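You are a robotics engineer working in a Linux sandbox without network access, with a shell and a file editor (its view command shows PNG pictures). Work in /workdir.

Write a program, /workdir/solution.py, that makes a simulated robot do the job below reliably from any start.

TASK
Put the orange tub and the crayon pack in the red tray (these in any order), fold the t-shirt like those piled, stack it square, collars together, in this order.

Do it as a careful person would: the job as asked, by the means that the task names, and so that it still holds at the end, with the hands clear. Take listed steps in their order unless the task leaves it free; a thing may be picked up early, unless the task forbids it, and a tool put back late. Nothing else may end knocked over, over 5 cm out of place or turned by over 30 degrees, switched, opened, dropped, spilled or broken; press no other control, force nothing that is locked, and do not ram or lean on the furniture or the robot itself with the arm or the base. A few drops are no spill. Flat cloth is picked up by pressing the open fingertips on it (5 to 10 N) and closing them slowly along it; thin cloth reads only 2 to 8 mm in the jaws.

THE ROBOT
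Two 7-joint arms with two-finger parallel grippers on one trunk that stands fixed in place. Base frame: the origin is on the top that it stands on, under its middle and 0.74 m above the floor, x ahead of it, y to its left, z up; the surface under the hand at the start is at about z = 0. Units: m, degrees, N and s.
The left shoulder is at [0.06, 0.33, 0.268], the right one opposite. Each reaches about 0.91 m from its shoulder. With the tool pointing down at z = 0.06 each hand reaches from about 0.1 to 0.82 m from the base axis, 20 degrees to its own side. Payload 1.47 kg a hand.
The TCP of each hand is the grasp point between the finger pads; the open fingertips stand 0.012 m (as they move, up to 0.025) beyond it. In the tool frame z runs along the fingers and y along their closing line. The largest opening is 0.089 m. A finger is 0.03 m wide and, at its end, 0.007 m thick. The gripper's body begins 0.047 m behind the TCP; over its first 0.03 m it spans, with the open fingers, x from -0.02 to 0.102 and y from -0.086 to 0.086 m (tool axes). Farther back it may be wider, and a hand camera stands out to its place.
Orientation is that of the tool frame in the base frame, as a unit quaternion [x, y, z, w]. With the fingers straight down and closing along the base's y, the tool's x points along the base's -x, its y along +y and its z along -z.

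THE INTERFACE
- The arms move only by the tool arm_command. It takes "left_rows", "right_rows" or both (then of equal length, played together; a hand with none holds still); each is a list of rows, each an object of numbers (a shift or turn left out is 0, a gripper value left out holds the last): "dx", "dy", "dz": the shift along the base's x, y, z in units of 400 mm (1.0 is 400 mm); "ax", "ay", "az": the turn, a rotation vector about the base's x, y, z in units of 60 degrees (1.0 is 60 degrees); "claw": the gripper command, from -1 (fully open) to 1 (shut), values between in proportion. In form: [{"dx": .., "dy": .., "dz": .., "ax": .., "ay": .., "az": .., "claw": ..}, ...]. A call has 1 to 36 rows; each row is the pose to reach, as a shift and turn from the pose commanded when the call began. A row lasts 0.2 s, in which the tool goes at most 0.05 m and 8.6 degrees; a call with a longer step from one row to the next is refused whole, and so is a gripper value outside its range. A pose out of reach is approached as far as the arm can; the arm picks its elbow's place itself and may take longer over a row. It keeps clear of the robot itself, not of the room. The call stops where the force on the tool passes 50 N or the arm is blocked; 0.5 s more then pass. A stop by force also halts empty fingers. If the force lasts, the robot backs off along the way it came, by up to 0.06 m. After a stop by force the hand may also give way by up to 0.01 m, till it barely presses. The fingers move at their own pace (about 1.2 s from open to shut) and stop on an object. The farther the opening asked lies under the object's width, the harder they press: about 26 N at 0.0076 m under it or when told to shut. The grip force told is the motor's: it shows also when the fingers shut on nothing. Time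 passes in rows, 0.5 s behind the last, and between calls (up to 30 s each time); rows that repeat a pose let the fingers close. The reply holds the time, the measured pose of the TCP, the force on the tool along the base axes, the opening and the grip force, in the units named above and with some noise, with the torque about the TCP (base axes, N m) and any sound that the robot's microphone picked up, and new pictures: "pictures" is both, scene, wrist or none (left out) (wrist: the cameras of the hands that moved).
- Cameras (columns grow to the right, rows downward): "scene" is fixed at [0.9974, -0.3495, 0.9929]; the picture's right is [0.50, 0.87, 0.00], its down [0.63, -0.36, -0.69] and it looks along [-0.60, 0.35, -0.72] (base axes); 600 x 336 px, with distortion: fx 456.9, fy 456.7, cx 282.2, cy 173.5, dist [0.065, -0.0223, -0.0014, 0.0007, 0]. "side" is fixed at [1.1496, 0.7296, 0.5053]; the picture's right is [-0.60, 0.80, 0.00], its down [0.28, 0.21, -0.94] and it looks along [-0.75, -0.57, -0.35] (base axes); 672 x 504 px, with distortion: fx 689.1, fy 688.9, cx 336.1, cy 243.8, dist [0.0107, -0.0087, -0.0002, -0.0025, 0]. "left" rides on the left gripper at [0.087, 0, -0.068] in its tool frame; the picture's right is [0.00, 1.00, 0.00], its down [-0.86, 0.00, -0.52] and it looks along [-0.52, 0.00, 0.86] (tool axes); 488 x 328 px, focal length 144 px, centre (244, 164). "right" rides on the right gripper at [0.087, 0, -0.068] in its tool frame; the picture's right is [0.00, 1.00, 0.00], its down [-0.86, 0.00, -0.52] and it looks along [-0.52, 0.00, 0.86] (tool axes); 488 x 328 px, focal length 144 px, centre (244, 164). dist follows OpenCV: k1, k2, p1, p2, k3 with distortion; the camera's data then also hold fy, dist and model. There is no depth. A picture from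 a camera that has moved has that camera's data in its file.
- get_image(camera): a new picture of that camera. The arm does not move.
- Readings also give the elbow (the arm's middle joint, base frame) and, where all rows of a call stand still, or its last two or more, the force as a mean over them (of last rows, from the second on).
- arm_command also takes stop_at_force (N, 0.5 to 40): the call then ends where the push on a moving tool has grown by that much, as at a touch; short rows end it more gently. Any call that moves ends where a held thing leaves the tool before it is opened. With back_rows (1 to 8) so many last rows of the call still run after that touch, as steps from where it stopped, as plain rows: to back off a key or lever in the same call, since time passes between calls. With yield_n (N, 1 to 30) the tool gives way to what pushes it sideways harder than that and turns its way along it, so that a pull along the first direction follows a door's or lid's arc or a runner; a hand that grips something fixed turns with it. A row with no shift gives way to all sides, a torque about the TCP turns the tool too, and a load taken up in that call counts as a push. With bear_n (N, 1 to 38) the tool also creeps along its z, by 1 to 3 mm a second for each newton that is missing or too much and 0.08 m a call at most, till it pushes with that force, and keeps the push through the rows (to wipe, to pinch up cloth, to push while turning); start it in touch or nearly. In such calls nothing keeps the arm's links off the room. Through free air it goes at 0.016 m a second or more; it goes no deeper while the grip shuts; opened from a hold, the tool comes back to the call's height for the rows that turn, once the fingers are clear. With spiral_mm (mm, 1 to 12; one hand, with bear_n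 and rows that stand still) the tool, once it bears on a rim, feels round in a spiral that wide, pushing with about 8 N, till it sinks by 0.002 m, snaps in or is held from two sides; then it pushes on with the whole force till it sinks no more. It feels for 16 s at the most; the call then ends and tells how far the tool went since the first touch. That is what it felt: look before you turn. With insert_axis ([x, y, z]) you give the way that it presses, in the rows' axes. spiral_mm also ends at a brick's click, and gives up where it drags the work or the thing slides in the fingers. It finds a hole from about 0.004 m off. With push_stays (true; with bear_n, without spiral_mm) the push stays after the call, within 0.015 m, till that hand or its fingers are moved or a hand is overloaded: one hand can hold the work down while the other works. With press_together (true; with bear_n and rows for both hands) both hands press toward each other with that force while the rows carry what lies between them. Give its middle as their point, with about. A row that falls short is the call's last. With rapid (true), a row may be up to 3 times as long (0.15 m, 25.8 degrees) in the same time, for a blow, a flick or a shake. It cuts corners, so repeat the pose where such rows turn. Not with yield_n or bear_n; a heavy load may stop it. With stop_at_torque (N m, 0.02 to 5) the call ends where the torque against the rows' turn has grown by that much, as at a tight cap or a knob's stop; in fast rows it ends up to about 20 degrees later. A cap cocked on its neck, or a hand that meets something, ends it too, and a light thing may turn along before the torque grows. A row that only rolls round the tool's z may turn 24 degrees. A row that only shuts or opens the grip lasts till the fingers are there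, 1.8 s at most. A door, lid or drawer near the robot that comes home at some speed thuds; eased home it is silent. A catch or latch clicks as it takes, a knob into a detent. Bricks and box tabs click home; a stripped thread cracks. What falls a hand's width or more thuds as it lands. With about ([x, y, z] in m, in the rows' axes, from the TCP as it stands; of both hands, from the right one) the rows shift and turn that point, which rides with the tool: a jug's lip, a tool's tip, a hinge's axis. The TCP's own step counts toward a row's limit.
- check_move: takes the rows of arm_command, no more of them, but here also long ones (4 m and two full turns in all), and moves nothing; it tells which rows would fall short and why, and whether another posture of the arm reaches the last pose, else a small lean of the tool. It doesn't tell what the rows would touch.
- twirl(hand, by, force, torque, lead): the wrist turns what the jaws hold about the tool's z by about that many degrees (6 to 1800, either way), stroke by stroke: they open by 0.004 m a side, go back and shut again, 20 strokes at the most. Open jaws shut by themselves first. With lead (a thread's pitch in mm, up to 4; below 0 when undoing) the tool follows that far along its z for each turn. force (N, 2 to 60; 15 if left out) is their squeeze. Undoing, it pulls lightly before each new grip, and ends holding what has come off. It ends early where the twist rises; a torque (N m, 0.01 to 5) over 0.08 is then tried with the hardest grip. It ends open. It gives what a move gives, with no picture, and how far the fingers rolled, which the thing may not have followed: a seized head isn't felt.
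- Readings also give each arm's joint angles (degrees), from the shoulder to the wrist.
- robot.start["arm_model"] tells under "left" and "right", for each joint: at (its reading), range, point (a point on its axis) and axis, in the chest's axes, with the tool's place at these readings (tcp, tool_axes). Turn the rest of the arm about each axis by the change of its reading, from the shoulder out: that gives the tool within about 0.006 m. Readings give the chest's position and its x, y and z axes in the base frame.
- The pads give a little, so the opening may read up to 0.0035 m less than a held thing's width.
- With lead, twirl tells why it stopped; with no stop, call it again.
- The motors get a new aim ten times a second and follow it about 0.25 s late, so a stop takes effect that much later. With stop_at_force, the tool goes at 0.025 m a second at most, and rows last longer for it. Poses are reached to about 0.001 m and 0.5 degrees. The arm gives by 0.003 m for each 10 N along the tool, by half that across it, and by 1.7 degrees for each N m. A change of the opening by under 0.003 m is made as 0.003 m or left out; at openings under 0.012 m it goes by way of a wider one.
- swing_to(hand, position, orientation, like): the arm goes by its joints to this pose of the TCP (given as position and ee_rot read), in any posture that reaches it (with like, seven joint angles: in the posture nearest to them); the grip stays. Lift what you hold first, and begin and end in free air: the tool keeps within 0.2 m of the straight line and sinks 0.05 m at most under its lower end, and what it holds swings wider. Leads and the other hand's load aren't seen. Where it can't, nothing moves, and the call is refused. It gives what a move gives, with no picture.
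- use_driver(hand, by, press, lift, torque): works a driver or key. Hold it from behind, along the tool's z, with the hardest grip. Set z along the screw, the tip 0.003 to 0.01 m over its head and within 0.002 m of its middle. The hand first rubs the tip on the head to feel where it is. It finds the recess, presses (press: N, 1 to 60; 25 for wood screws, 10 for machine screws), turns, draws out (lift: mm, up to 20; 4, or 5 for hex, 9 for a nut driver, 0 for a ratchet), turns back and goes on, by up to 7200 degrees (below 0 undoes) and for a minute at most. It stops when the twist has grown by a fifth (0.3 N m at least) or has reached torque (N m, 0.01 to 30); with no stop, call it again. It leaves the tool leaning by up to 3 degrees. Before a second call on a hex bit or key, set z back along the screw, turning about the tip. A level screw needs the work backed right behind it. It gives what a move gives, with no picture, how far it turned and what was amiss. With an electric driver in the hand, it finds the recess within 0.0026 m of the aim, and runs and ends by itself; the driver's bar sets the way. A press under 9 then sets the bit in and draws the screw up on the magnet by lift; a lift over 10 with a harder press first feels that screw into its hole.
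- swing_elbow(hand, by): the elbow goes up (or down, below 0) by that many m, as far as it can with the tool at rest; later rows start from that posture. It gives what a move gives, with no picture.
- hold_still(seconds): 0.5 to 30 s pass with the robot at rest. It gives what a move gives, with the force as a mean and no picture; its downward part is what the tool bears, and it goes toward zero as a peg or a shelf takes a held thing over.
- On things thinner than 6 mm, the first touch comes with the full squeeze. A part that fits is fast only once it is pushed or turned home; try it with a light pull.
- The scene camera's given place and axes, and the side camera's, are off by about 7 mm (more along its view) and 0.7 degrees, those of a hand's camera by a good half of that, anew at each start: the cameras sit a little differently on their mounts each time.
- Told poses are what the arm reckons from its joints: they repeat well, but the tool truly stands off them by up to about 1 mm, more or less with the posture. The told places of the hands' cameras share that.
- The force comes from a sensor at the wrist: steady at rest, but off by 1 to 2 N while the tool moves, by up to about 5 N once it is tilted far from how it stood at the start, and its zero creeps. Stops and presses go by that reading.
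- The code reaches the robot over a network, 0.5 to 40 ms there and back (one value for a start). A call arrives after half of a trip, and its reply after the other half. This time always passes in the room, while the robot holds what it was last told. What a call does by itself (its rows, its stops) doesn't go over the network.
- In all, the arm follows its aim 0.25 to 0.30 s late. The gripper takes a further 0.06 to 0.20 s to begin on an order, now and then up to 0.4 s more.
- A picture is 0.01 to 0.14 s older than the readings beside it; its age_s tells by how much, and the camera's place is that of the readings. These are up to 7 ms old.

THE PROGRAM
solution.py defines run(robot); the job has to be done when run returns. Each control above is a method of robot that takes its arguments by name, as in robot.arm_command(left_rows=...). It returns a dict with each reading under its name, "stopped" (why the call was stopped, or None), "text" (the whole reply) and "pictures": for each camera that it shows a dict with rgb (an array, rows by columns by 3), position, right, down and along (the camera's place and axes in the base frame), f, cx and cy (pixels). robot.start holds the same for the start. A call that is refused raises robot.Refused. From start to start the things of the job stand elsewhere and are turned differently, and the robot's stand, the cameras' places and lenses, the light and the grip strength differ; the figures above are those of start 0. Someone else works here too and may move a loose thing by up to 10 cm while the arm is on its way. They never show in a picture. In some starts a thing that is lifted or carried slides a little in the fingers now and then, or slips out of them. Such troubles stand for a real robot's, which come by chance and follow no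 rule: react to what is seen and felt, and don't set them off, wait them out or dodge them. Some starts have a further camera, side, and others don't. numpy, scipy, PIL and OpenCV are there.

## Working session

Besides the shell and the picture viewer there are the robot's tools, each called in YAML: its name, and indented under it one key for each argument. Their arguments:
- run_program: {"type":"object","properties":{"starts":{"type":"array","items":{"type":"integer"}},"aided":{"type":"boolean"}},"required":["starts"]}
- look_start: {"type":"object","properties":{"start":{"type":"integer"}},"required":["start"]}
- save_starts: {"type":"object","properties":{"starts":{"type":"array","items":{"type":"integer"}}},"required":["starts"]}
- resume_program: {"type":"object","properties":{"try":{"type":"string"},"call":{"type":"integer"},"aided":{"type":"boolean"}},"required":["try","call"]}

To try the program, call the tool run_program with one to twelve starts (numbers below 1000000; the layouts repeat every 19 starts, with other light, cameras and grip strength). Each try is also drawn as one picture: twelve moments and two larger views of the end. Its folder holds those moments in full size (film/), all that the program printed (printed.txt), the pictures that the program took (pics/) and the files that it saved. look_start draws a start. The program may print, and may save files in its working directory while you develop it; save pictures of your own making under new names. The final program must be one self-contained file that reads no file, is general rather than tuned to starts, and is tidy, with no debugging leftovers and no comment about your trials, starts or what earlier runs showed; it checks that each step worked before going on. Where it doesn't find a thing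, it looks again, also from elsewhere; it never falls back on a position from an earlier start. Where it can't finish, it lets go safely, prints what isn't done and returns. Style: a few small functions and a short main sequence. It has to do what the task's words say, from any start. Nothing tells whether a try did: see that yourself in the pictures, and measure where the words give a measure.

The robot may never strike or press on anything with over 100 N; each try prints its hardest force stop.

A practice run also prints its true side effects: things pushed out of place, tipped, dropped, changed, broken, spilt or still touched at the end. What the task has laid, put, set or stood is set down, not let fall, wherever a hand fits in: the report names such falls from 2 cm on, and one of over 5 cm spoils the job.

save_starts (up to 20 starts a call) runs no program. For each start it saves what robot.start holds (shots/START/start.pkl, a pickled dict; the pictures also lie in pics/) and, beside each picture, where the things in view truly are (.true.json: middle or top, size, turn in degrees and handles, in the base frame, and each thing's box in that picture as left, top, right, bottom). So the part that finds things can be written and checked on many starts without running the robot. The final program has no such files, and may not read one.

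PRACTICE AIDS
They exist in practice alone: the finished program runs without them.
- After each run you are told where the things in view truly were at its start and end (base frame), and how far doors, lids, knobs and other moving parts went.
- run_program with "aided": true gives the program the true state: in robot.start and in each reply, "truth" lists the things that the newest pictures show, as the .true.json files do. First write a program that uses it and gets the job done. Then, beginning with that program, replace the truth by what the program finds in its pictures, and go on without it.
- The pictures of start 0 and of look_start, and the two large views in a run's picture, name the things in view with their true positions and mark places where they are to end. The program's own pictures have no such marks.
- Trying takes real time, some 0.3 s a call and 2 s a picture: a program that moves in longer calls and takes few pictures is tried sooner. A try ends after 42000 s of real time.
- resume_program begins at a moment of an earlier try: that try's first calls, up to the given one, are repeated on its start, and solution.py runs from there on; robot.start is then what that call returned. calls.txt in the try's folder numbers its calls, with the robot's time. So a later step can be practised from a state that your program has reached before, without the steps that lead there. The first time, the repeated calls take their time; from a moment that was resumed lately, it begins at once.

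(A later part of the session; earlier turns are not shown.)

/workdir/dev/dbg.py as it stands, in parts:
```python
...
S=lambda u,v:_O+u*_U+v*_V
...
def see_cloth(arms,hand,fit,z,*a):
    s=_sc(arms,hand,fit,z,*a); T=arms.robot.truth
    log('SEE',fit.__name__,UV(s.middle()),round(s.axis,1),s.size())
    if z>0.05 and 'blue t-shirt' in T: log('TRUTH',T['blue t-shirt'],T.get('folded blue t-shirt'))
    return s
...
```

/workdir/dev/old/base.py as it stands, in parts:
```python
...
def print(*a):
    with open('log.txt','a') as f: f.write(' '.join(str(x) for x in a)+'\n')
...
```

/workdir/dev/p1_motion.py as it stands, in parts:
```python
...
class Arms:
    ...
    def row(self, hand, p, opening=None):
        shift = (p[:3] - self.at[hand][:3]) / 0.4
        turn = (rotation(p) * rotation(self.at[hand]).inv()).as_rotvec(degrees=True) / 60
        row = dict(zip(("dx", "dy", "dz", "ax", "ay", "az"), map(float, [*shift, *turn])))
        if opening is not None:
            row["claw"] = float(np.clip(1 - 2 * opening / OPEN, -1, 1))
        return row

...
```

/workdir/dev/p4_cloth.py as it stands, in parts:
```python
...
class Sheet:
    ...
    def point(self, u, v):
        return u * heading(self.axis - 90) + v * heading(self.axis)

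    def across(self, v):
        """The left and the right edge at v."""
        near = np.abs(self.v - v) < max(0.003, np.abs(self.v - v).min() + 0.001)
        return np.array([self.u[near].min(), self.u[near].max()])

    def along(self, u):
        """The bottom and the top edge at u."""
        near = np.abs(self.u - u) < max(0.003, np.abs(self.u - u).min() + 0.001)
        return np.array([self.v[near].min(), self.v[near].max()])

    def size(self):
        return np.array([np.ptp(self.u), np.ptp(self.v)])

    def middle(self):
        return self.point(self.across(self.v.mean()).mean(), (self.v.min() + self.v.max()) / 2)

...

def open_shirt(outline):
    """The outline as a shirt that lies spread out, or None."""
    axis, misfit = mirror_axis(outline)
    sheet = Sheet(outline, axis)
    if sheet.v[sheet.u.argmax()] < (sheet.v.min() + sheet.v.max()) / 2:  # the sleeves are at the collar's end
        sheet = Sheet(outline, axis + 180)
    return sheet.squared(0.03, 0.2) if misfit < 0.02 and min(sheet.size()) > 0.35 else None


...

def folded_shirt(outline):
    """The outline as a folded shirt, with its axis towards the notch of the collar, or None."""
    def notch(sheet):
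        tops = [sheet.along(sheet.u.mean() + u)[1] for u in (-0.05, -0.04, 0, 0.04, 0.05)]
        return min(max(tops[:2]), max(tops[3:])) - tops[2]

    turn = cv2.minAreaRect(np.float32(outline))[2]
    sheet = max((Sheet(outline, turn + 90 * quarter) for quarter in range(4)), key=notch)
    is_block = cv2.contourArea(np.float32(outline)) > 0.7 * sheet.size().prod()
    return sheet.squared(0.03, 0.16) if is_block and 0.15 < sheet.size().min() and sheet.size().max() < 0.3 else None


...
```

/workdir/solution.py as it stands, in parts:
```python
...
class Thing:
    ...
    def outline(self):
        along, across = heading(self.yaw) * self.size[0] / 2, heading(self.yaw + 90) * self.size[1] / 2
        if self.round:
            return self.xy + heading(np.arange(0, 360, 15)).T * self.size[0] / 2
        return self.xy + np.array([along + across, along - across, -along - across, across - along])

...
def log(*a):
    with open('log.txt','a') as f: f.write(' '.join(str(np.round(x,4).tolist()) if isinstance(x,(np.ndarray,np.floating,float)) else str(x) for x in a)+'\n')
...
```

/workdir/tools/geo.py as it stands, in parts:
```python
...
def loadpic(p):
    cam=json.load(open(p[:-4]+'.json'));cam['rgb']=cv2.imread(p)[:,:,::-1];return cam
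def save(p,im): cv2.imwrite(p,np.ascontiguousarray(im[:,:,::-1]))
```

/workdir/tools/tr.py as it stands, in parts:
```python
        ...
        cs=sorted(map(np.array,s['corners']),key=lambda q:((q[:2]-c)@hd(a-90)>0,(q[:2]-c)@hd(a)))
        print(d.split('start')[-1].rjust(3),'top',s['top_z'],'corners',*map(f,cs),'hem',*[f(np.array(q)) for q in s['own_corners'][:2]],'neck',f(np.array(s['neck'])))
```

View /workdir/out/a.png

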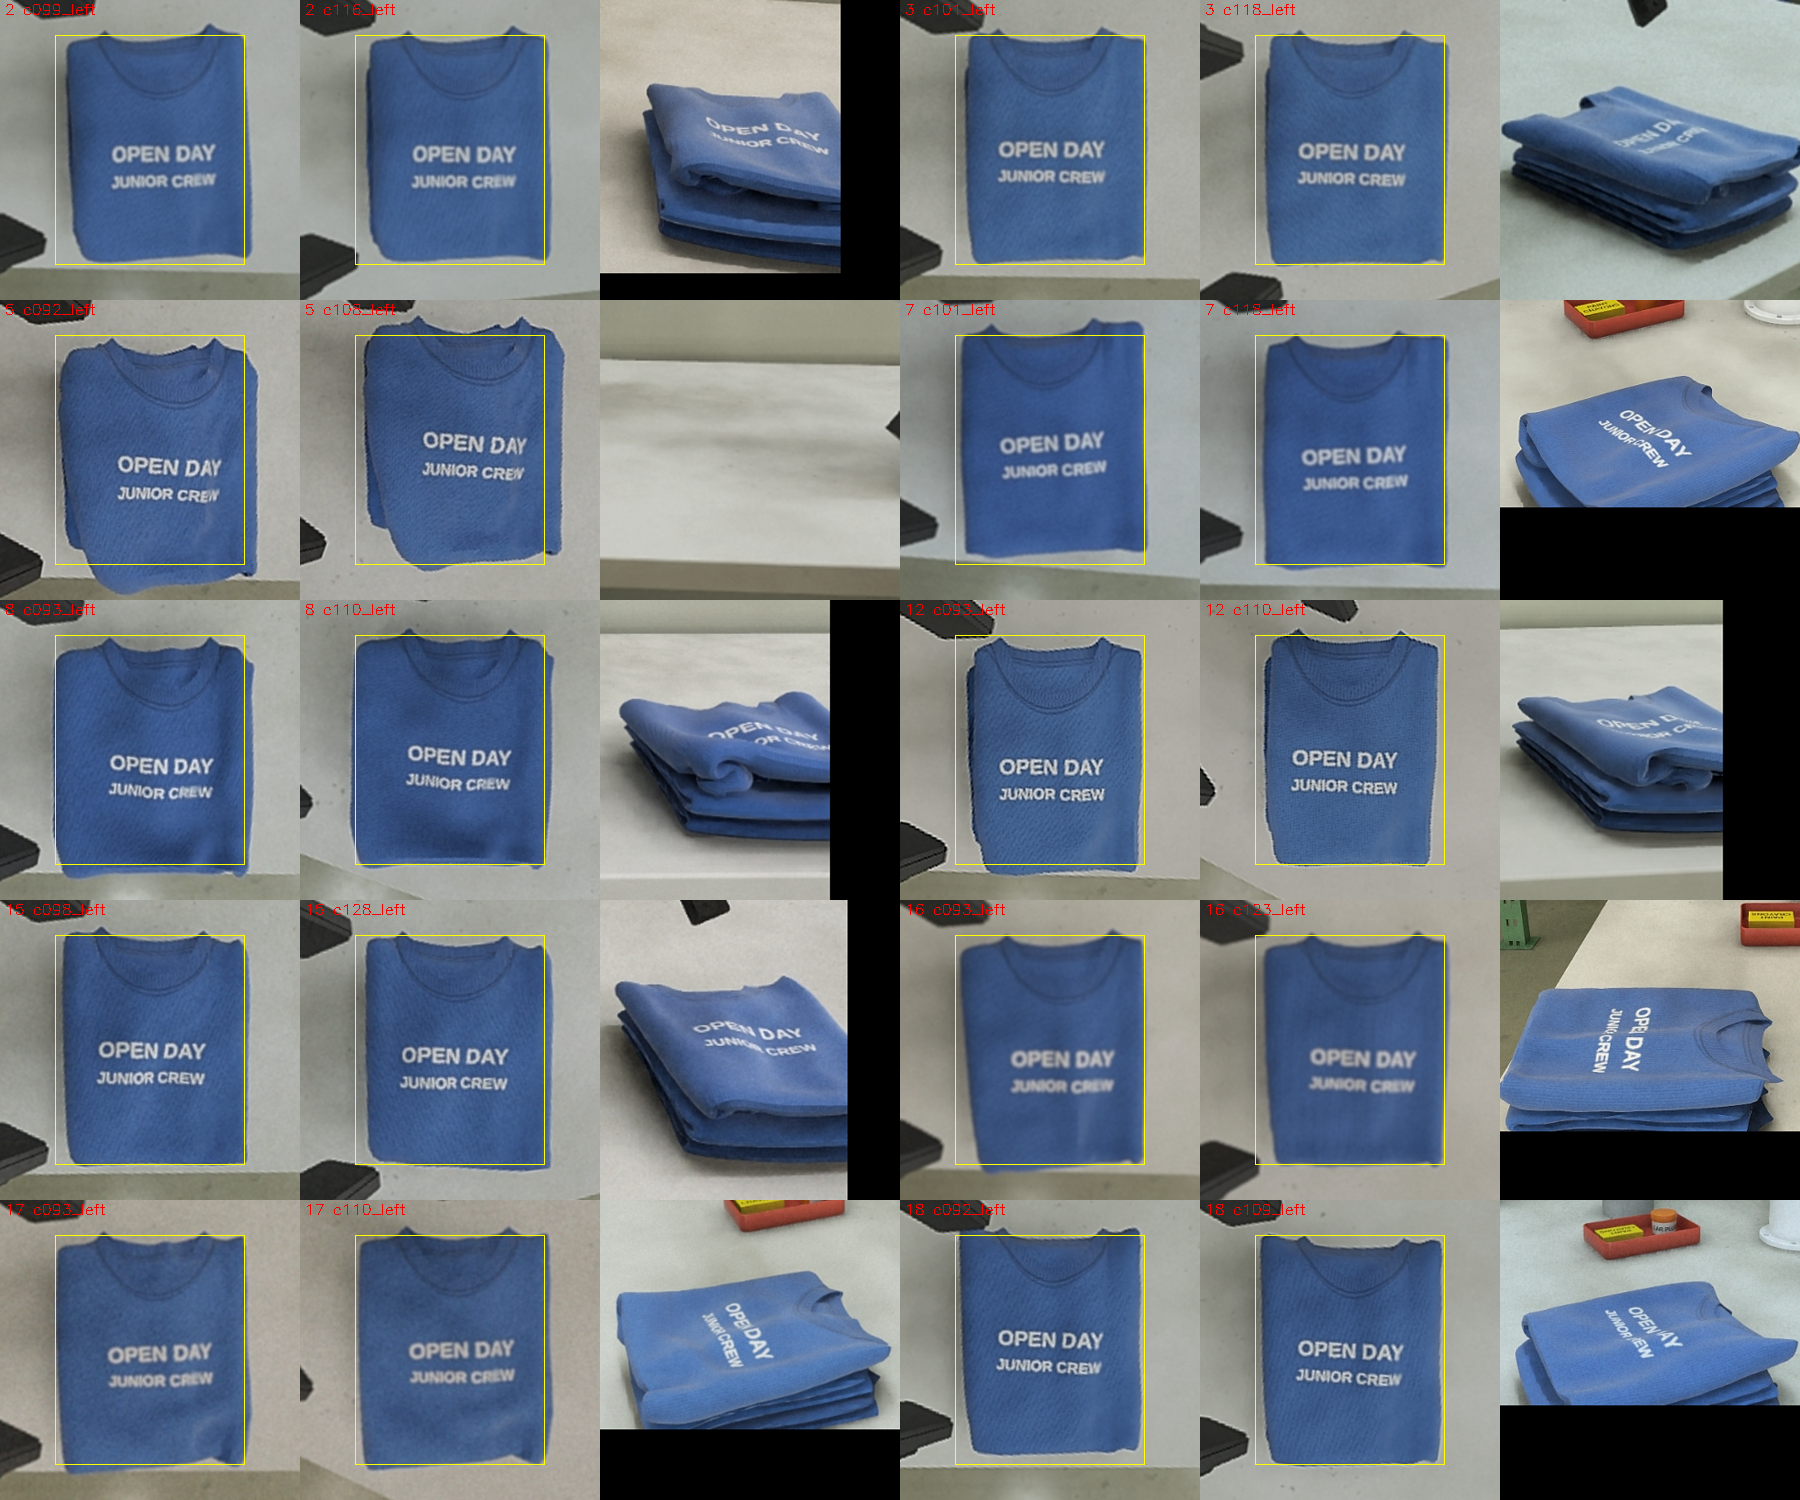

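```bash
cd /workdir && cat > tools/hm.py <<'E'
# has_moved analysis: for each look-then-check pair, ring counts and overlay
import sys; sys.path.insert(0,'/workdir/tools'); from ov import *; import os
G={}; exec(open('/workdir/solution.py').read().split('import time as _t')[0],G)
def pic(f):
    c=loadpic(f); return {k:np.array(v) if isinstance(v,list) else v for k,v in c.items()}
def pairs(pattern):
    for run in sorted(glob.glob(f'/workdir/runs/{pattern}')):
        L=open(run+'/log.txt').read().split('\n'); last=None; see=None
        for l in L:
            m=re.match(r'\[(\d+)\] get_image (\w+)',l)
            if m: last=f'{run}/c{int(m[1]):03d}_{m[2]}.png'
            if l.startswith('SEE open') or l.startswith('SEE halved'): see=(last,l.split()[1])
            if l.startswith('moved'):
                c=pic(see[0]); fit=G[see[1]]; z=0.004 if 'open' in see[1] else 0.006
                sh=[s for s in map(fit,G['cloth_outlines'](c,z)) if s][0]
                yield run.split('runs/')[1],see[1],sh,pic(last),l
if __name__=='__main__':
    ims=[]
    for run,kind,sh,cam,l in pairs(sys.argv[1]):
        body=sh.outline[np.abs(sh.u-sh.u.mean())<0.185]; o=body-body.mean(0); ring=body+0.02*o/np.linalg.norm(o,axis=1,keepdims=True)
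        im=cv2.resize(np.ascontiguousarray(cam['rgb']),None,fx=2,fy=2)
        for P_,col in ((sh.outline,(0,255,0)),(ring,(255,0,0))):
            for p in G['project'](cam,np.column_stack([P_,np.full(len(P_),0.004)])): cv2.circle(im,(int(p[0]*2),int(p[1]*2)),1,col,-1)
        ims.append(im); break
    save('/workdir/out/b.png',np.vstack(ims))
E
python3 tools/hm.py 019_start0 && echo ok
```

```text
ok
```

View /workdir/out/b.png

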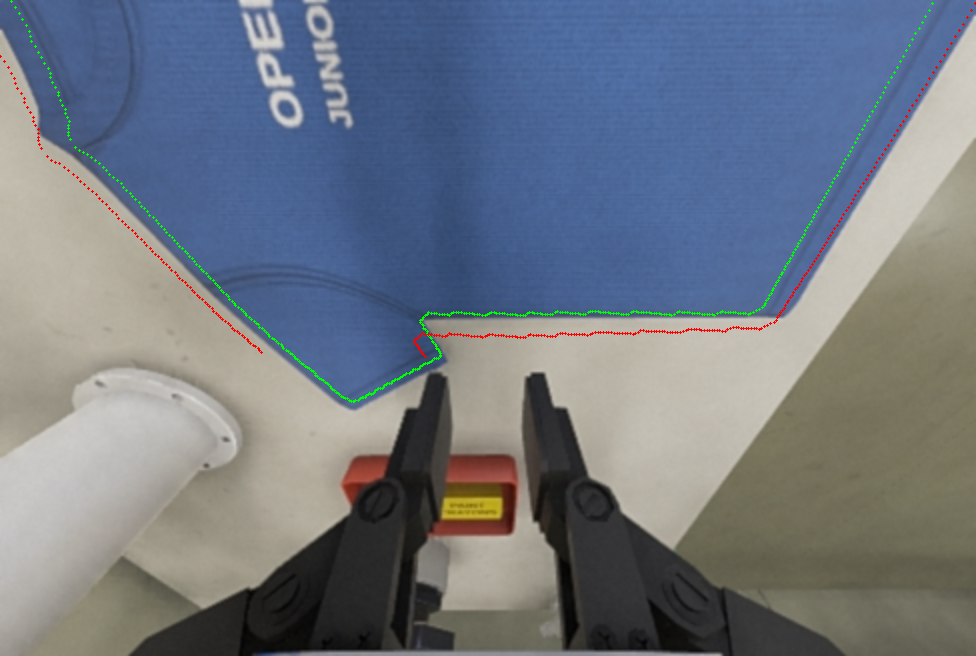

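```bash
cd /workdir && ls shots | tr '\n' ' '; ls shots/5; ls pics | head; cat tools/geo.py | head -30; python3 - <<'E'
import pickle,numpy as np,cv2
from scipy.spatial.transform import Rotation as R
ims=[]
for s in (0,1,5,7,8,14):
    st=pickle.load(open(f'/workdir/shots/{s}/start.pkl','rb')); row=[]
    for h in('left','right'):
        c=st['pictures'][h]; r=R.from_quat(st[h+'_ee_rot']).inv()
        print(s,h,c['rgb'].shape,c['f'],c['cx'],c['cy'],np.round(r.apply(np.array(c['position'])-st[h+'_position']),4),np.round(r.apply(c['along']),3),[k for k in c if k not in('rgb','f','cx','cy','position','along','right','down')])
        row.append(cv2.resize(c['rgb'],(488,328)))
    ims.append(np.hstack(row))
cv2.imwrite('/workdir/out/b.png',np.vstack([np.hstack(ims[i:i+2]) for i in(0,2,4)])[:,:,::-1])
E
```

```text
0 1 10 11 12 13 14 15 16 17 18 2 3 4 5 6 7 8 9 pics
start.pkl
import numpy as np,cv2,pickle,json
def project(cam,P):
    P=np.asarray(P,float)-np.asarray(cam['position'])
    z=P@np.asarray(cam['along']); z=np.where(z>1e-3,z,np.nan)
    x=P@np.asarray(cam['right'])/z; y=P@np.asarray(cam['down'])/z
    if cam.get('dist') is not None:
        k1,k2,p1,p2,k3=cam['dist']; r=x*x+y*y; g=1+k1*r+k2*r*r+k3*r**3
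        bad=r>1.2
        x,y=x*g+2*p1*x*y+p2*(r+2*x*x),y*g+p1*(r+2*y*y)+2*p2*x*y
        x=np.where(bad,np.nan,x)
    return np.stack([cam['f']*x+cam['cx'],cam.get('fy',cam['f'])*y+cam['cy']],-1)
def ortho(cam,c,ang,w,h,res=0.001,z=0.0):
    a=np.radians(ang);U=np.array([np.cos(a),np.sin(a),0]);V=np.array([-np.sin(a),np.cos(a),0])
    u=np.arange(-w/2,w/2,res);v=-np.arange(-h/2,h/2,res)
    P=np.array([c[0],c[1],z])+u[None,:,None]*U+v[:,None,None]*V
    q=np.nan_to_num(project(cam,P),nan=-10).astype(np.float32)
    return cv2.remap(np.ascontiguousarray(cam['rgb']),q[...,0],q[...,1],cv2.INTER_CUBIC)
def loadpic(p):
    cam=json.load(open(p[:-4]+'.json'));cam['rgb']=cv2.imread(p)[:,:,::-1];return cam
def save(p,im): cv2.imwrite(p,np.ascontiguousarray(im[:,:,::-1]))
0 left (328, 488, 3) 143.7 244.0 164.0 [ 0.0859  0.001  -0.0677] [-0.516  0.001  0.857] ['age_s']
0 right (328, 488, 3) 143.7 244.0 164.0 [ 0.0862 -0.0001 -0.0681] [-0.516  0.001  0.857] ['age_s']
1 left (328, 488, 3) 143.7 244.0 164.0 [ 0.0858  0.0003 -0.0677] [-0.517 -0.001  0.856] ['age_s']
1 right (328, 488, 3) 143.7 244.0 164.0 [ 0.0865 -0.0002 -0.0681] [-0.517  0.     0.856] ['age_s']
5 left (328, 488, 3) 143.7 244.0 164.0 [ 0.087  -0.0009 -0.0677] [-0.517 -0.     0.856] ['age_s']
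5 right (328, 488, 3) 143.7 244.0 164.0 [ 0.0867  0.     -0.068 ] [-0.517 -0.001  0.856] ['age_s']
7 left (328, 488, 3) 143.7 244.0 164.0 [ 0.0863 -0.0014 -0.0678] [-0.517  0.     0.856] ['age_s']
7 right (328, 488, 3) 143.7 244.0 164.0 [ 0.0869  0.     -0.0679] [-0.518  0.     0.856] ['age_s']
8 left (328, 488, 3) 143.7 244.0 164.0 [ 0.0861 -0.001  -0.0677] [-0.517 -0.001  0.856] ['age_s']
8 right (328, 488, 3) 143.7 244.0 164.0 [ 0.0866 -0.0002 -0.0682] [-0.518 -0.     0.856] ['age_s']
14 left (328, 488, 3) 143.7 244.0 164.0 [ 0.0874 -0.001  -0.0674] [-0.517  0.001  0.856] ['age_s']
14 right (328, 488, 3) 143.7 244.0 164.0 [ 0.0868  0.0005 -0.068 ] [-0.516  0.     0.856] ['age_s']
```

View /workdir/out/b.png

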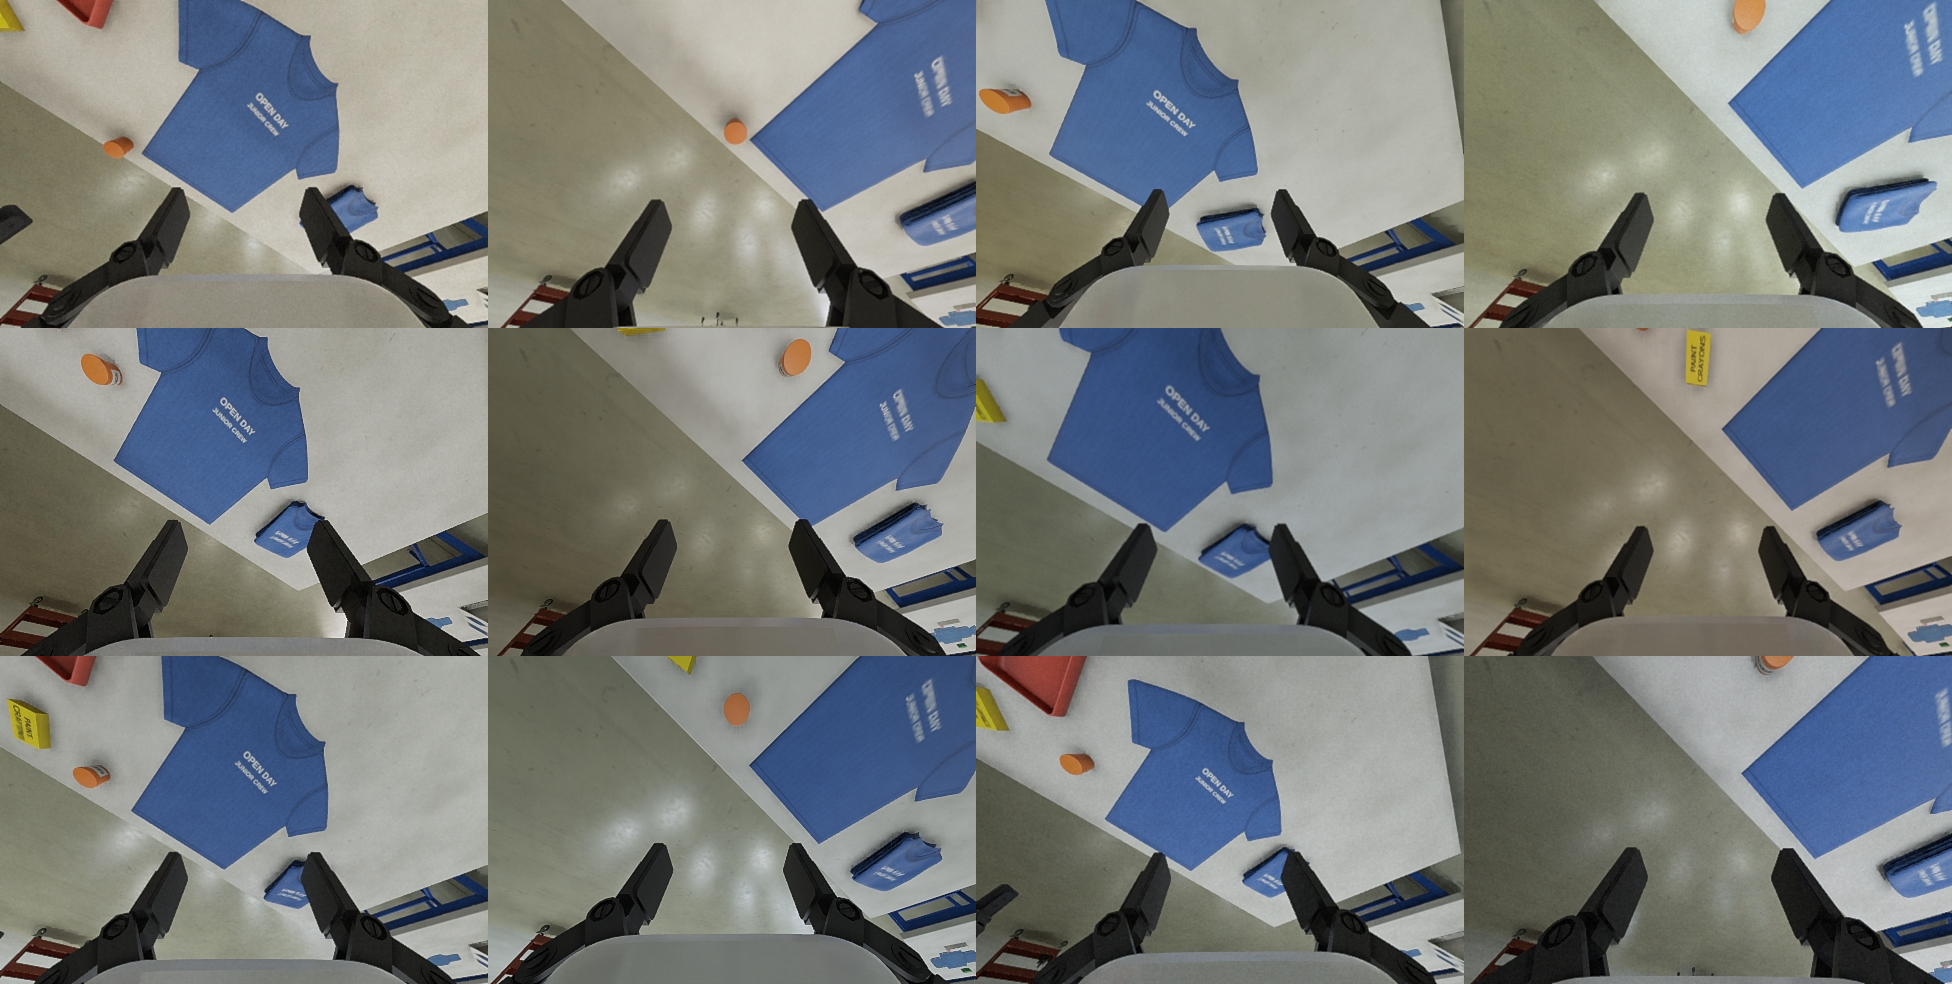

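```bash
cd /workdir && cat > tools/cal.py <<'E'
import sys; sys.path.insert(0,'/workdir/tools'); from hm import *
colours=G['colours']
TIPS=np.array([[-0.072,-0.048,0.08],[-0.072,0.048,0.08]])
def camera_error(cam,thr=0.17):
    """true minus told, in camera axes (right, down, along)"""
    dark=(colours(cam)[2]<thr).astype(np.uint8)
    want=np.array([0.0,0.0204,0.1057]); tips=[]
    for side in(-1,1):
        col,row=int(cam['cx']+side*cam['f']*0.048/want[2]),int(cam['cy']+cam['f']*want[1]/want[2])
        n,lab,st,_=cv2.connectedComponentsWithStats(cv2.medianBlur(dark,3)[row-25:row+35,col-40:col+40])
        if n<2: return None
        rows,cols=np.nonzero(lab==1+st[1:,4].argmax()); top=rows<rows.min()+3
        if rows.min()==0 or np.ptp(cols[top])>16: return None
        tips.append([cols[top].mean()+col-40-cam['cx'],rows.min()+row-25-cam['cy']])
    tips=np.array(tips); depth=0.096*cam['f']/(tips[1,0]-tips[0,0])
    if abs(tips[0,1]-tips[1,1])>4: return None
    return want-depth*np.append(tips.mean(0)/cam['f'],1)
def open_pics(run):
    op={'left':0.0888,'right':0.0888}
    for l in open(run+'/log.txt'):
        for h,o in re.findall(r'([LR]) uv\S+ \S+ z\S+ F\S+ \S+ \S+ op(\S+)',l): op['left' if h=='L' else 'right']=float(o)
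        m=re.match(r'\[(\d+)\] get_image (left|right)',l)
        if m and op[m[2]]>0.087: yield m[2],f'{run}/c{int(m[1]):03d}_{m[2]}.png'
if __name__=='__main__':
  for run in sorted(glob.glob('/workdir/runs/01[89]_*')):
    for hand in('left','right'):
        E=[camera_error(pic(f)) for h,f in open_pics(run) if h==hand]; ok=np.array([e for e in E if e is not None])*1000
        print(run[-11:],hand,len(ok),'/',len(E),np.round(np.median(ok,0),1) if len(ok) else '',np.round(np.abs(ok-np.median(ok,0)).max(0),1) if len(ok) else '')
E
python3 tools/cal.py
```

```text
/018_start1 left 1 / 8 [ 0.4 -0.  -4.9] [0. 0. 0.]
/018_start1 right 8 / 8 [-0.7 -0.6  5.7] [1.2 0.8 1.4]
018_start10 left 1 / 6 [ 5.3 -4.9  4.9] [0. 0. 0.]
018_start10 right 7 / 7 [-2.3 -2.1 -4.3] [0.7 0.7 1.8]
018_start11 left 1 / 8 [-0.7 -5.4  1.2] [0. 0. 0.]
018_start11 right 7 / 7 [ 3.8 -1.7  1.4] [0.2 0.5 1.9]
018_start13 left 1 / 5 [2.2 1.6 2. ] [0. 0. 0.]
018_start13 right 7 / 7 [1.7 1.  7.9] [0.2 0.6 0.8]
/018_start2 left 4 / 7 [ 2.1 -3.5 -0.5] [0.2 3.5 6.9]
/018_start2 right 9 / 9 [ 0.8 -2.6  3.8] [0.4 0.2 1.5]
/018_start5 left 7 / 9 [-2.4 -1.6  6.1] [0.4 3.4 7.5]
/018_start5 right 7 / 7 [0.3 0.5 6. ] [0.5 0.8 2.7]
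/018_start7 left 7 / 11 [ 6.  -6.5 -0.6] [0.1 4.3 6.3]
/018_start7 right 9 / 9 [ 2.5 -5.7 -1.3] [0.2 0.3 0.6]
/018_start8 left 1 / 7 [ 0.  -2.   7.9] [0. 0. 0.]
/018_start8 right 7 / 7 [3.4 3.6 5.4] [0.2 0.1 0.5]
/019_start0 left 3 / 3 [-0.   3.   3.8] [0.1 0.4 0.2]
/019_start0 right 5 / 5 [ 1.1 -3.3 13.8] [0.2 1.1 3. ]
019_start12 left 1 / 6 [-4.2  1.1  1. ] [0. 0. 0.]
019_start12 right 7 / 7 [-0.3  0.2 -1.9] [0.5 0.5 2.2]
019_start14 left 3 / 3 [-4.1 -2.8  4.5] [0.2 0.3 0.4]
019_start14 right 5 / 5 [-0.3  2.4 16.9] [0.5 0.5 0.6]
019_start15 left 4 / 8 [ 1.5 -3.7  5.2] [0.2 9.  9. ]
019_start15 right 7 / 7 [-1.  -1.1  0.8] [0.4 0.6 1.5]
019_start16 left 5 / 8 [-0.9 -6.  -2.2] [0.2 4.6 7.1]
019_start16 right 7 / 7 [1.9 3.5 8.7] [0.5 3.6 6.1]
019_start17 left 1 / 6 [ 1.6 -1.8  6.2] [0. 0. 0.]
019_start17 right 7 / 7 [5.2 1.9 8.1] [0.4 1.  2.6]
019_start18 left 1 / 6 [ 3.1 -1.1  4.2] [0. 0. 0.]
019_start18 right 7 / 7 [-0.3 -5.9  2.1] [0.5 0.3 1. ]
/019_start2 left 5 / 7 [ 1.8 -2.2  0.8] [ 0.4 10.3 12.8]
/019_start2 right 7 / 7 [ 0.7 -2.6  3.8] [0.6 0.3 1.6]
/019_start3 left 2 / 8 [-2.8 -2.3  3.6] [0.1 0.  0.1]
/019_start3 right 7 / 7 [ 0.3 -1.2 10.3] [0.6 0.6 1.6]
/019_start5 left 5 / 6 [-2.3 -1.4  6.1] [0.3 3.3 7.7]
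/019_start5 right 7 / 7 [0.4 0.5 5.7] [0.4 0.9 1.7]
/019_start7 left 5 / 7 [ 6.3 -6.4 -1.2] [0.3 4.3 7.6]
/019_start7 right 7 / 7 [ 2.4 -5.7 -1.1] [0.3 0.4 0.8]
/019_start8 left 1 / 7 [ 0.  -2.   7.9] [0. 0. 0.]
/019_start8 right 7 / 7 [3.6 3.6 5.4] [0.2 0.1 0.5]
```

```bash
cd /workdir && cat > /tmp/v.py <<'E'
import sys; sys.path.insert(0,'/workdir/tools'); from cal import *
rows=[]
for r in ('019_start2','019_start8','019_start16'):
    fs=[f for h,f in open_pics('/workdir/runs/'+r) if h=='left'][:5]
    a=[];b=[]
    for f in fs:
        c=pic(f); v=colours(c)[2]; a.append(c['rgb'][150:240,130:360]); b.append(np.dstack([(v<0.17)*255,(v<0.12)*255,(v<0.09)*255]).astype(np.uint8)[150:240,130:360])
    rows+= [np.hstack(a),np.hstack(b)]
save('/workdir/out/b.png',cv2.resize(np.vstack(rows),None,fx=1.6,fy=1.6,interpolation=cv2.INTER_NEAREST))
E
python3 /tmp/v.py
```

```text
(no output)
```

View /workdir/out/b.png

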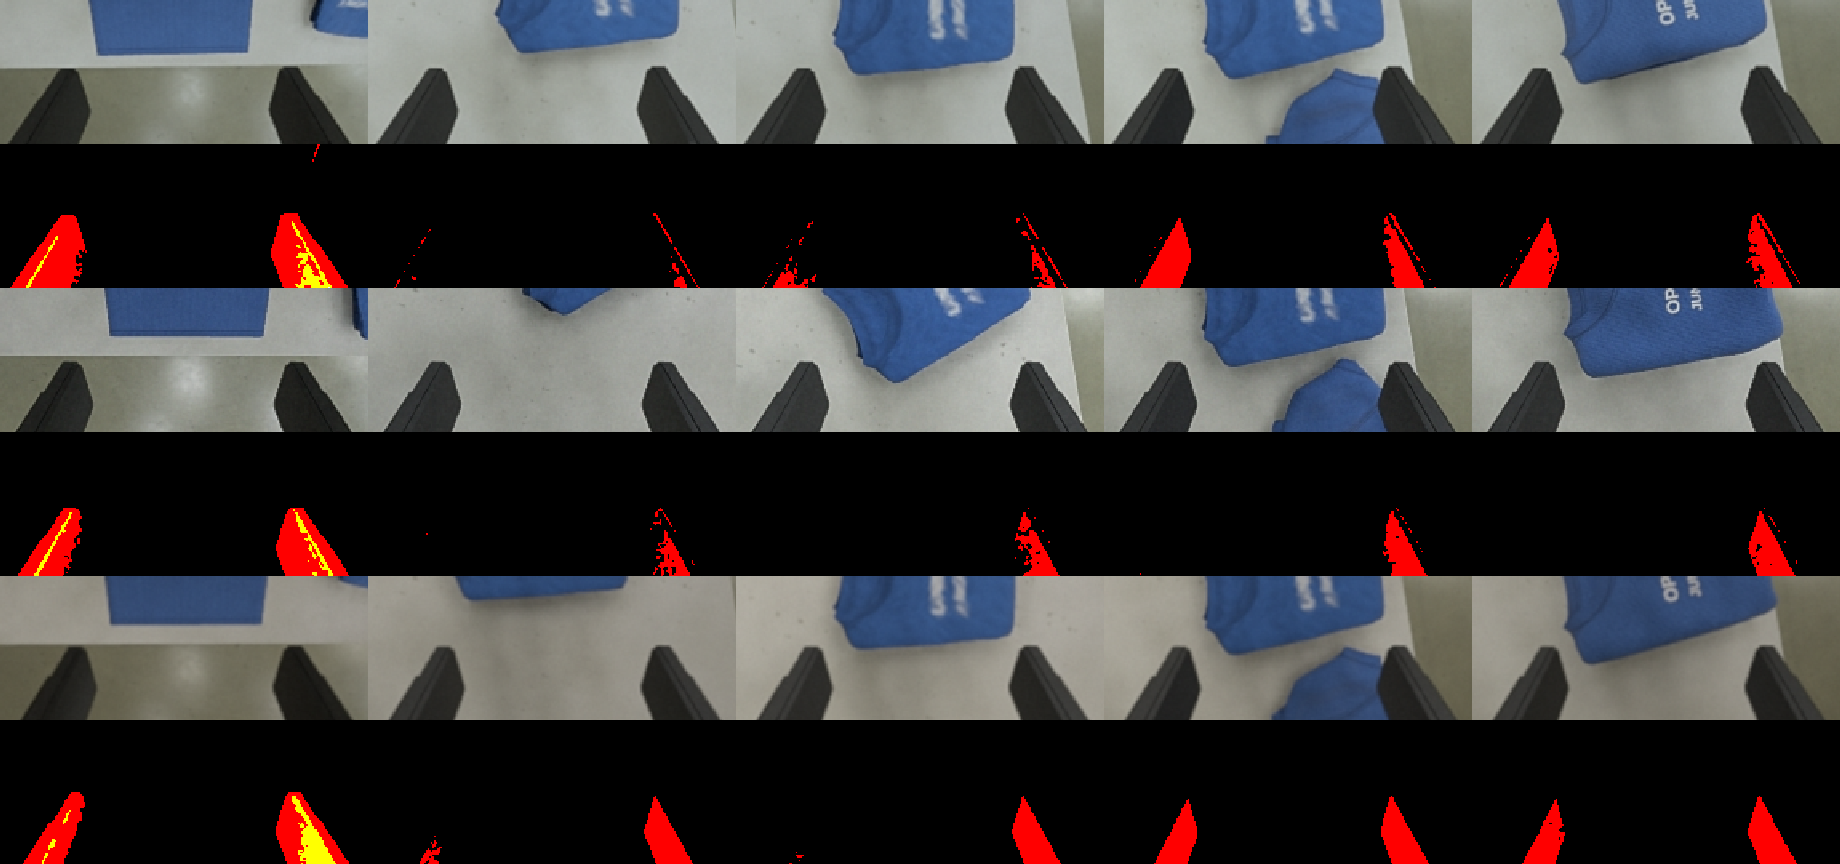

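```bash
cd /workdir && python3 - <<'E'
s=open('tools/cal.py').read()
s=s.replace("dark=(colours(cam)[2]<thr).astype(np.uint8)","value=colours(cam)[2]")
s=s.replace("n,lab,st,_=cv2.connectedComponentsWithStats(cv2.medianBlur(dark,3)[row-25:row+35,col-40:col+40])","w=value[row-25:row+35,col-40:col+40]; n,lab,st,_=cv2.connectedComponentsWithStats(cv2.medianBlur(np.uint8(w<np.percentile(w,8)+thr),3))")
s=s.replace("thr=0.17","thr=0.1")
open('tools/cal.py','w').write(s)
E
python3 tools/cal.py | awk 'NR<=44'
```

```text
/018_start1 left 8 / 8 [ 0.4  0.3 -5.3] [0.1 0.2 1. ]
/018_start1 right 8 / 8 [-1.   0.2  7.1] [0.6 1.8 0.6]
018_start10 left 6 / 6 [ 5.8 -4.1  5.2] [0. 0. 0.]
018_start10 right 7 / 7 [-2.8 -0.8 -3.4] [0.3 0.4 0.3]
018_start11 left 8 / 8 [-0.9 -5.2  0.8] [ 0.4  0.9 15.8]
018_start11 right 7 / 7 [ 3.5 -0.9  1.5] [0.1 0.3 0.5]
018_start13 left 5 / 5 [2.3 2.2 1.3] [0.2 0.1 0.5]
018_start13 right 7 / 7 [1.6 1.  7.9] [0.2 0.2 0.8]
/018_start2 left 7 / 7 [2.1 0.7 6.5] [0.1 0.  0.1]
/018_start2 right 9 / 9 [ 0.4 -1.9  4.6] [0.1 0.4 0.5]
/018_start5 left 9 / 9 [-2.3  1.8 13.4] [0.1 0.3 0.4]
/018_start5 right 7 / 7 [-0.2  1.1  6.5] [0.1 0.1 0.5]
/018_start7 left 11 / 11 [ 5.9 -1.9  5.7] [0.1 0.  0.2]
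/018_start7 right 9 / 9 [ 2.2 -5.3 -1.3] [0.1 0.4 0.3]
/018_start8 left 7 / 7 [ 0.2 -1.5  7.3] [0.1 0.3 0.7]
/018_start8 right 7 / 7 [3.3 4.  5.2] [0.2 0.4 0.6]
/019_start0 left 3 / 3 [-0.1  3.4  4.1] [0. 0. 0.]
/019_start0 right 5 / 5 [ 0.7 -2.6 13.9] [0.1 0.2 0.3]
019_start12 left 6 / 6 [-4.2  1.7  0.4] [0.1 0.1 0.5]
019_start12 right 7 / 7 [-0.9  1.2 -0.7] [0.2 0.3 0.9]
019_start14 left 3 / 3 [-4.2 -2.4  4.7] [0.3 0.1 0.2]
019_start14 right 5 / 5 [-0.6  2.9 17.3] [0.1 0.  0.2]
019_start15 left 8 / 8 [1.5 0.4 8. ] [0.6 0.3 1.7]
019_start15 right 7 / 7 [-1.5 -0.   1.3] [0.1 0.4 1.1]
019_start16 left 8 / 8 [-0.6 -1.1  4.4] [0.2 0.4 0.2]
019_start16 right 7 / 7 [1.8 3.6 8.8] [0.1 0.3 0.4]
019_start17 left 6 / 6 [ 1.6 -1.4  6.1] [0.1 0.4 0.3]
019_start17 right 7 / 7 [4.7 2.6 8.8] [0.1 0.3 0.6]
019_start18 left 6 / 6 [ 3.1 -1.1  3.6] [0.2 0.2 0.8]
019_start18 right 7 / 7 [-0.5 -5.3  1.6] [0.1 0.1 0.5]
/019_start2 left 7 / 7 [2.1 0.7 6.5] [0.1 0.1 0.5]
/019_start2 right 7 / 7 [ 0.4 -2.1  4.3] [0.1 0.2 0.6]
/019_start3 left 8 / 8 [-3.  -1.9  3.9] [0.2 0.1 0.4]
/019_start3 right 7 / 7 [ 0.1 -1.2 10.3] [0.2 0.3 0.5]
/019_start5 left 6 / 6 [-2.3  2.  13.3] [0.3 0.2 0.4]
/019_start5 right 7 / 7 [-0.2  1.1  6.5] [0.1 0.1 0.4]
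/019_start7 left 7 / 7 [ 5.9 -1.9  5.7] [0.2 0.1 0.3]
/019_start7 right 7 / 7 [ 2.3 -5.6 -1.1] [0.2 0.3 0.6]
/019_start8 left 7 / 7 [ 0.1 -1.7  7.9] [0.2 0.4 0.2]
/019_start8 right 7 / 7 [3.3 4.  5.2] [0.2 0.4 0.6]
```

```bash
cd /workdir && ls shots/pics | head -4; cat > /tmp/v.py <<'E'
import sys; sys.path.insert(0,'/workdir/tools'); from cal import *; import json,ast
def fixed(c,e):
    c=dict(c); c['position']=c['position']+e@np.array([c['right'],c['down'],c['along']]); return c
def shirt_truth(s):
    for f in glob.glob(f'/workdir/shots/pics/*.true.json')+glob.glob(f'/workdir/shots/{s}/*.true.json'):
        if re.search(rf'(^|\D)0*{s}_',os.path.basename(f)):
            d=json.load(open(f)); d=d if isinstance(d,list) else d.get('things',d)
            for t in d:
                if t['name']=='blue t-shirt': return t
data=[]
for run in sorted(glob.glob('/workdir/runs/01[89]_*')):
    s=int(run.split('start')[-1]); L=open(run+'/log.txt').read()
    e=np.median([x for x in [camera_error(pic(f)) for h,f in open_pics(run) if h=='left'] if x is not None],0)
    f=lambda pos:pic(f"{run}/c{int(re.findall(r'^\[(\d+)\] get_image left',L[:pos],re.M)[-1]):03d}_left.png")
    co=f(L.index('SEE open')); cp=f(L.index('WORK')) if 'WORK' in L else None
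    tp=[ast.literal_eval(x) for x in re.findall(r'\{.*?\}',L[L.index('TRUTH'):].split('\n')[0])][1] if 'TRUTH' in L else None
    data.append((s,e,co,shirt_truth(s),cp,tp))
for bias in (None,np.array([0,0,0.]),np.array([0,0,0.004]),np.array([0,-0.001,0.005])):
    A=[];B=[]
    for s,e,co,ts,cp,tp in data:
        e=e*0 if bias is None else e-bias
        sh=[x for x in map(G['open_shirt'],G['cloth_outlines'](fixed(co,e),0.004)) if x][0]
        c=np.array(ts['own_corners'])[:,:2]; mid=c[:2].mean(0); hemv=np.mean([sh.along(sh.u.mean()+u)[0] for u in(-.15,.15)])
        m=sh.point(sh.across(hemv+0.02).mean(),hemv)
        A.append([(m-mid)@U,(m-mid)@V,sh.size()[0]-0.505,np.ptp(sh.across(hemv+0.02))-0.3325,sh.size()[1]])
        if cp and tp:
            ps=[x for x in map(G['folded_shirt'],sorted(G['cloth_outlines'](fixed(cp,e),0.035),key=lambda o:np.linalg.norm(o.mean(0)-S(0,0.1)))) if x][0]
            d=ps.middle()-tp['centre'][:2]; B.append([d@U,d@V,*ps.size(),(ps.axis%360-90-tp['yaw'])/1000])
    print(bias); 
    for X in(A,B): X=np.array(X)*1000; print('  mean',X.mean(0).round(1),'sd',X.std(0).round(1),len(X))
E
python3 /tmp/v.py
```

```text
ls: cannot access 'shots/pics': No such file or directory
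Traceback (most recent call last):
  File "/tmp/v.py", line 23, in <module>
    c=np.array(ts['own_corners'])[:,:2]; mid=c[:2].mean(0); hemv=np.mean([sh.along(sh.u.mean()+u)[0] for u in(-.15,.15)])
               ~~^^^^^^^^^^^^^^^
TypeError: 'NoneType' object is not subscriptable
```

```bash
cd /workdir && find . -name "*.true.json" | grep -v runs/ | head -5; find shots -name "*.true.json" | wc -l
```

```text
./shots/3/pics/000_side.true.json
./shots/3/pics/000_scene.true.json
./shots/3/pics/000_right.true.json
./shots/3/pics/000_left.true.json
./shots/8/pics/000_side.true.json
76
```

```bash
cd /workdir && python3 - <<'E'
s=open('/tmp/v.py').read()
s=s.replace("glob.glob(f'/workdir/shots/pics/*.true.json')+glob.glob(f'/workdir/shots/{s}/*.true.json')","glob.glob(f'/workdir/shots/{s}/pics/*.true.json')").replace("if re.search(rf'(^|\\D)0*{s}_',os.path.basename(f)):","if 1:")
open('/tmp/v.py','w').write(s)
E
python3 /tmp/v.py
```

```text
None
  mean [ -2.7   2.7   8.8  -4.8 445.6] sd [3.9 3.4 4.9 3.2 4.7] 20
  mean [  0.4   0.  180.6 218.2   0.9] sd [2.2 3.8 3.1 3.7 0.6] 18
[0. 0. 0.]
  mean [ -2.    3.9   3.   -8.6 440.7] sd [2.1 2.5 1.7 1.1 1.9] 20
  mean [ 2.000e-01 -9.000e-01  1.771e+02  2.139e+02  9.000e-01] sd [1.2 1.4 0.6 1.  0.6] 18
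[0.    0.    0.004]
  mean [ -2.    3.4   7.3  -5.9 444.4] sd [2.  2.5 1.7 1.2 1.9] 20
  mean [  0.7  -1.  179.7 217.1   0.9] sd [1.2 1.4 0.6 1.  0.6] 18
[ 0.    -0.001  0.005]
  mean [ -2.    2.2   8.7  -4.9 445.6] sd [2.1 2.6 1.7 1.2 1.9] 20
  mean [-1.000e-01 -9.000e-01  1.804e+02  2.180e+02  9.000e-01] sd [1.2 1.4 0.7 1.  0.6] 18
```

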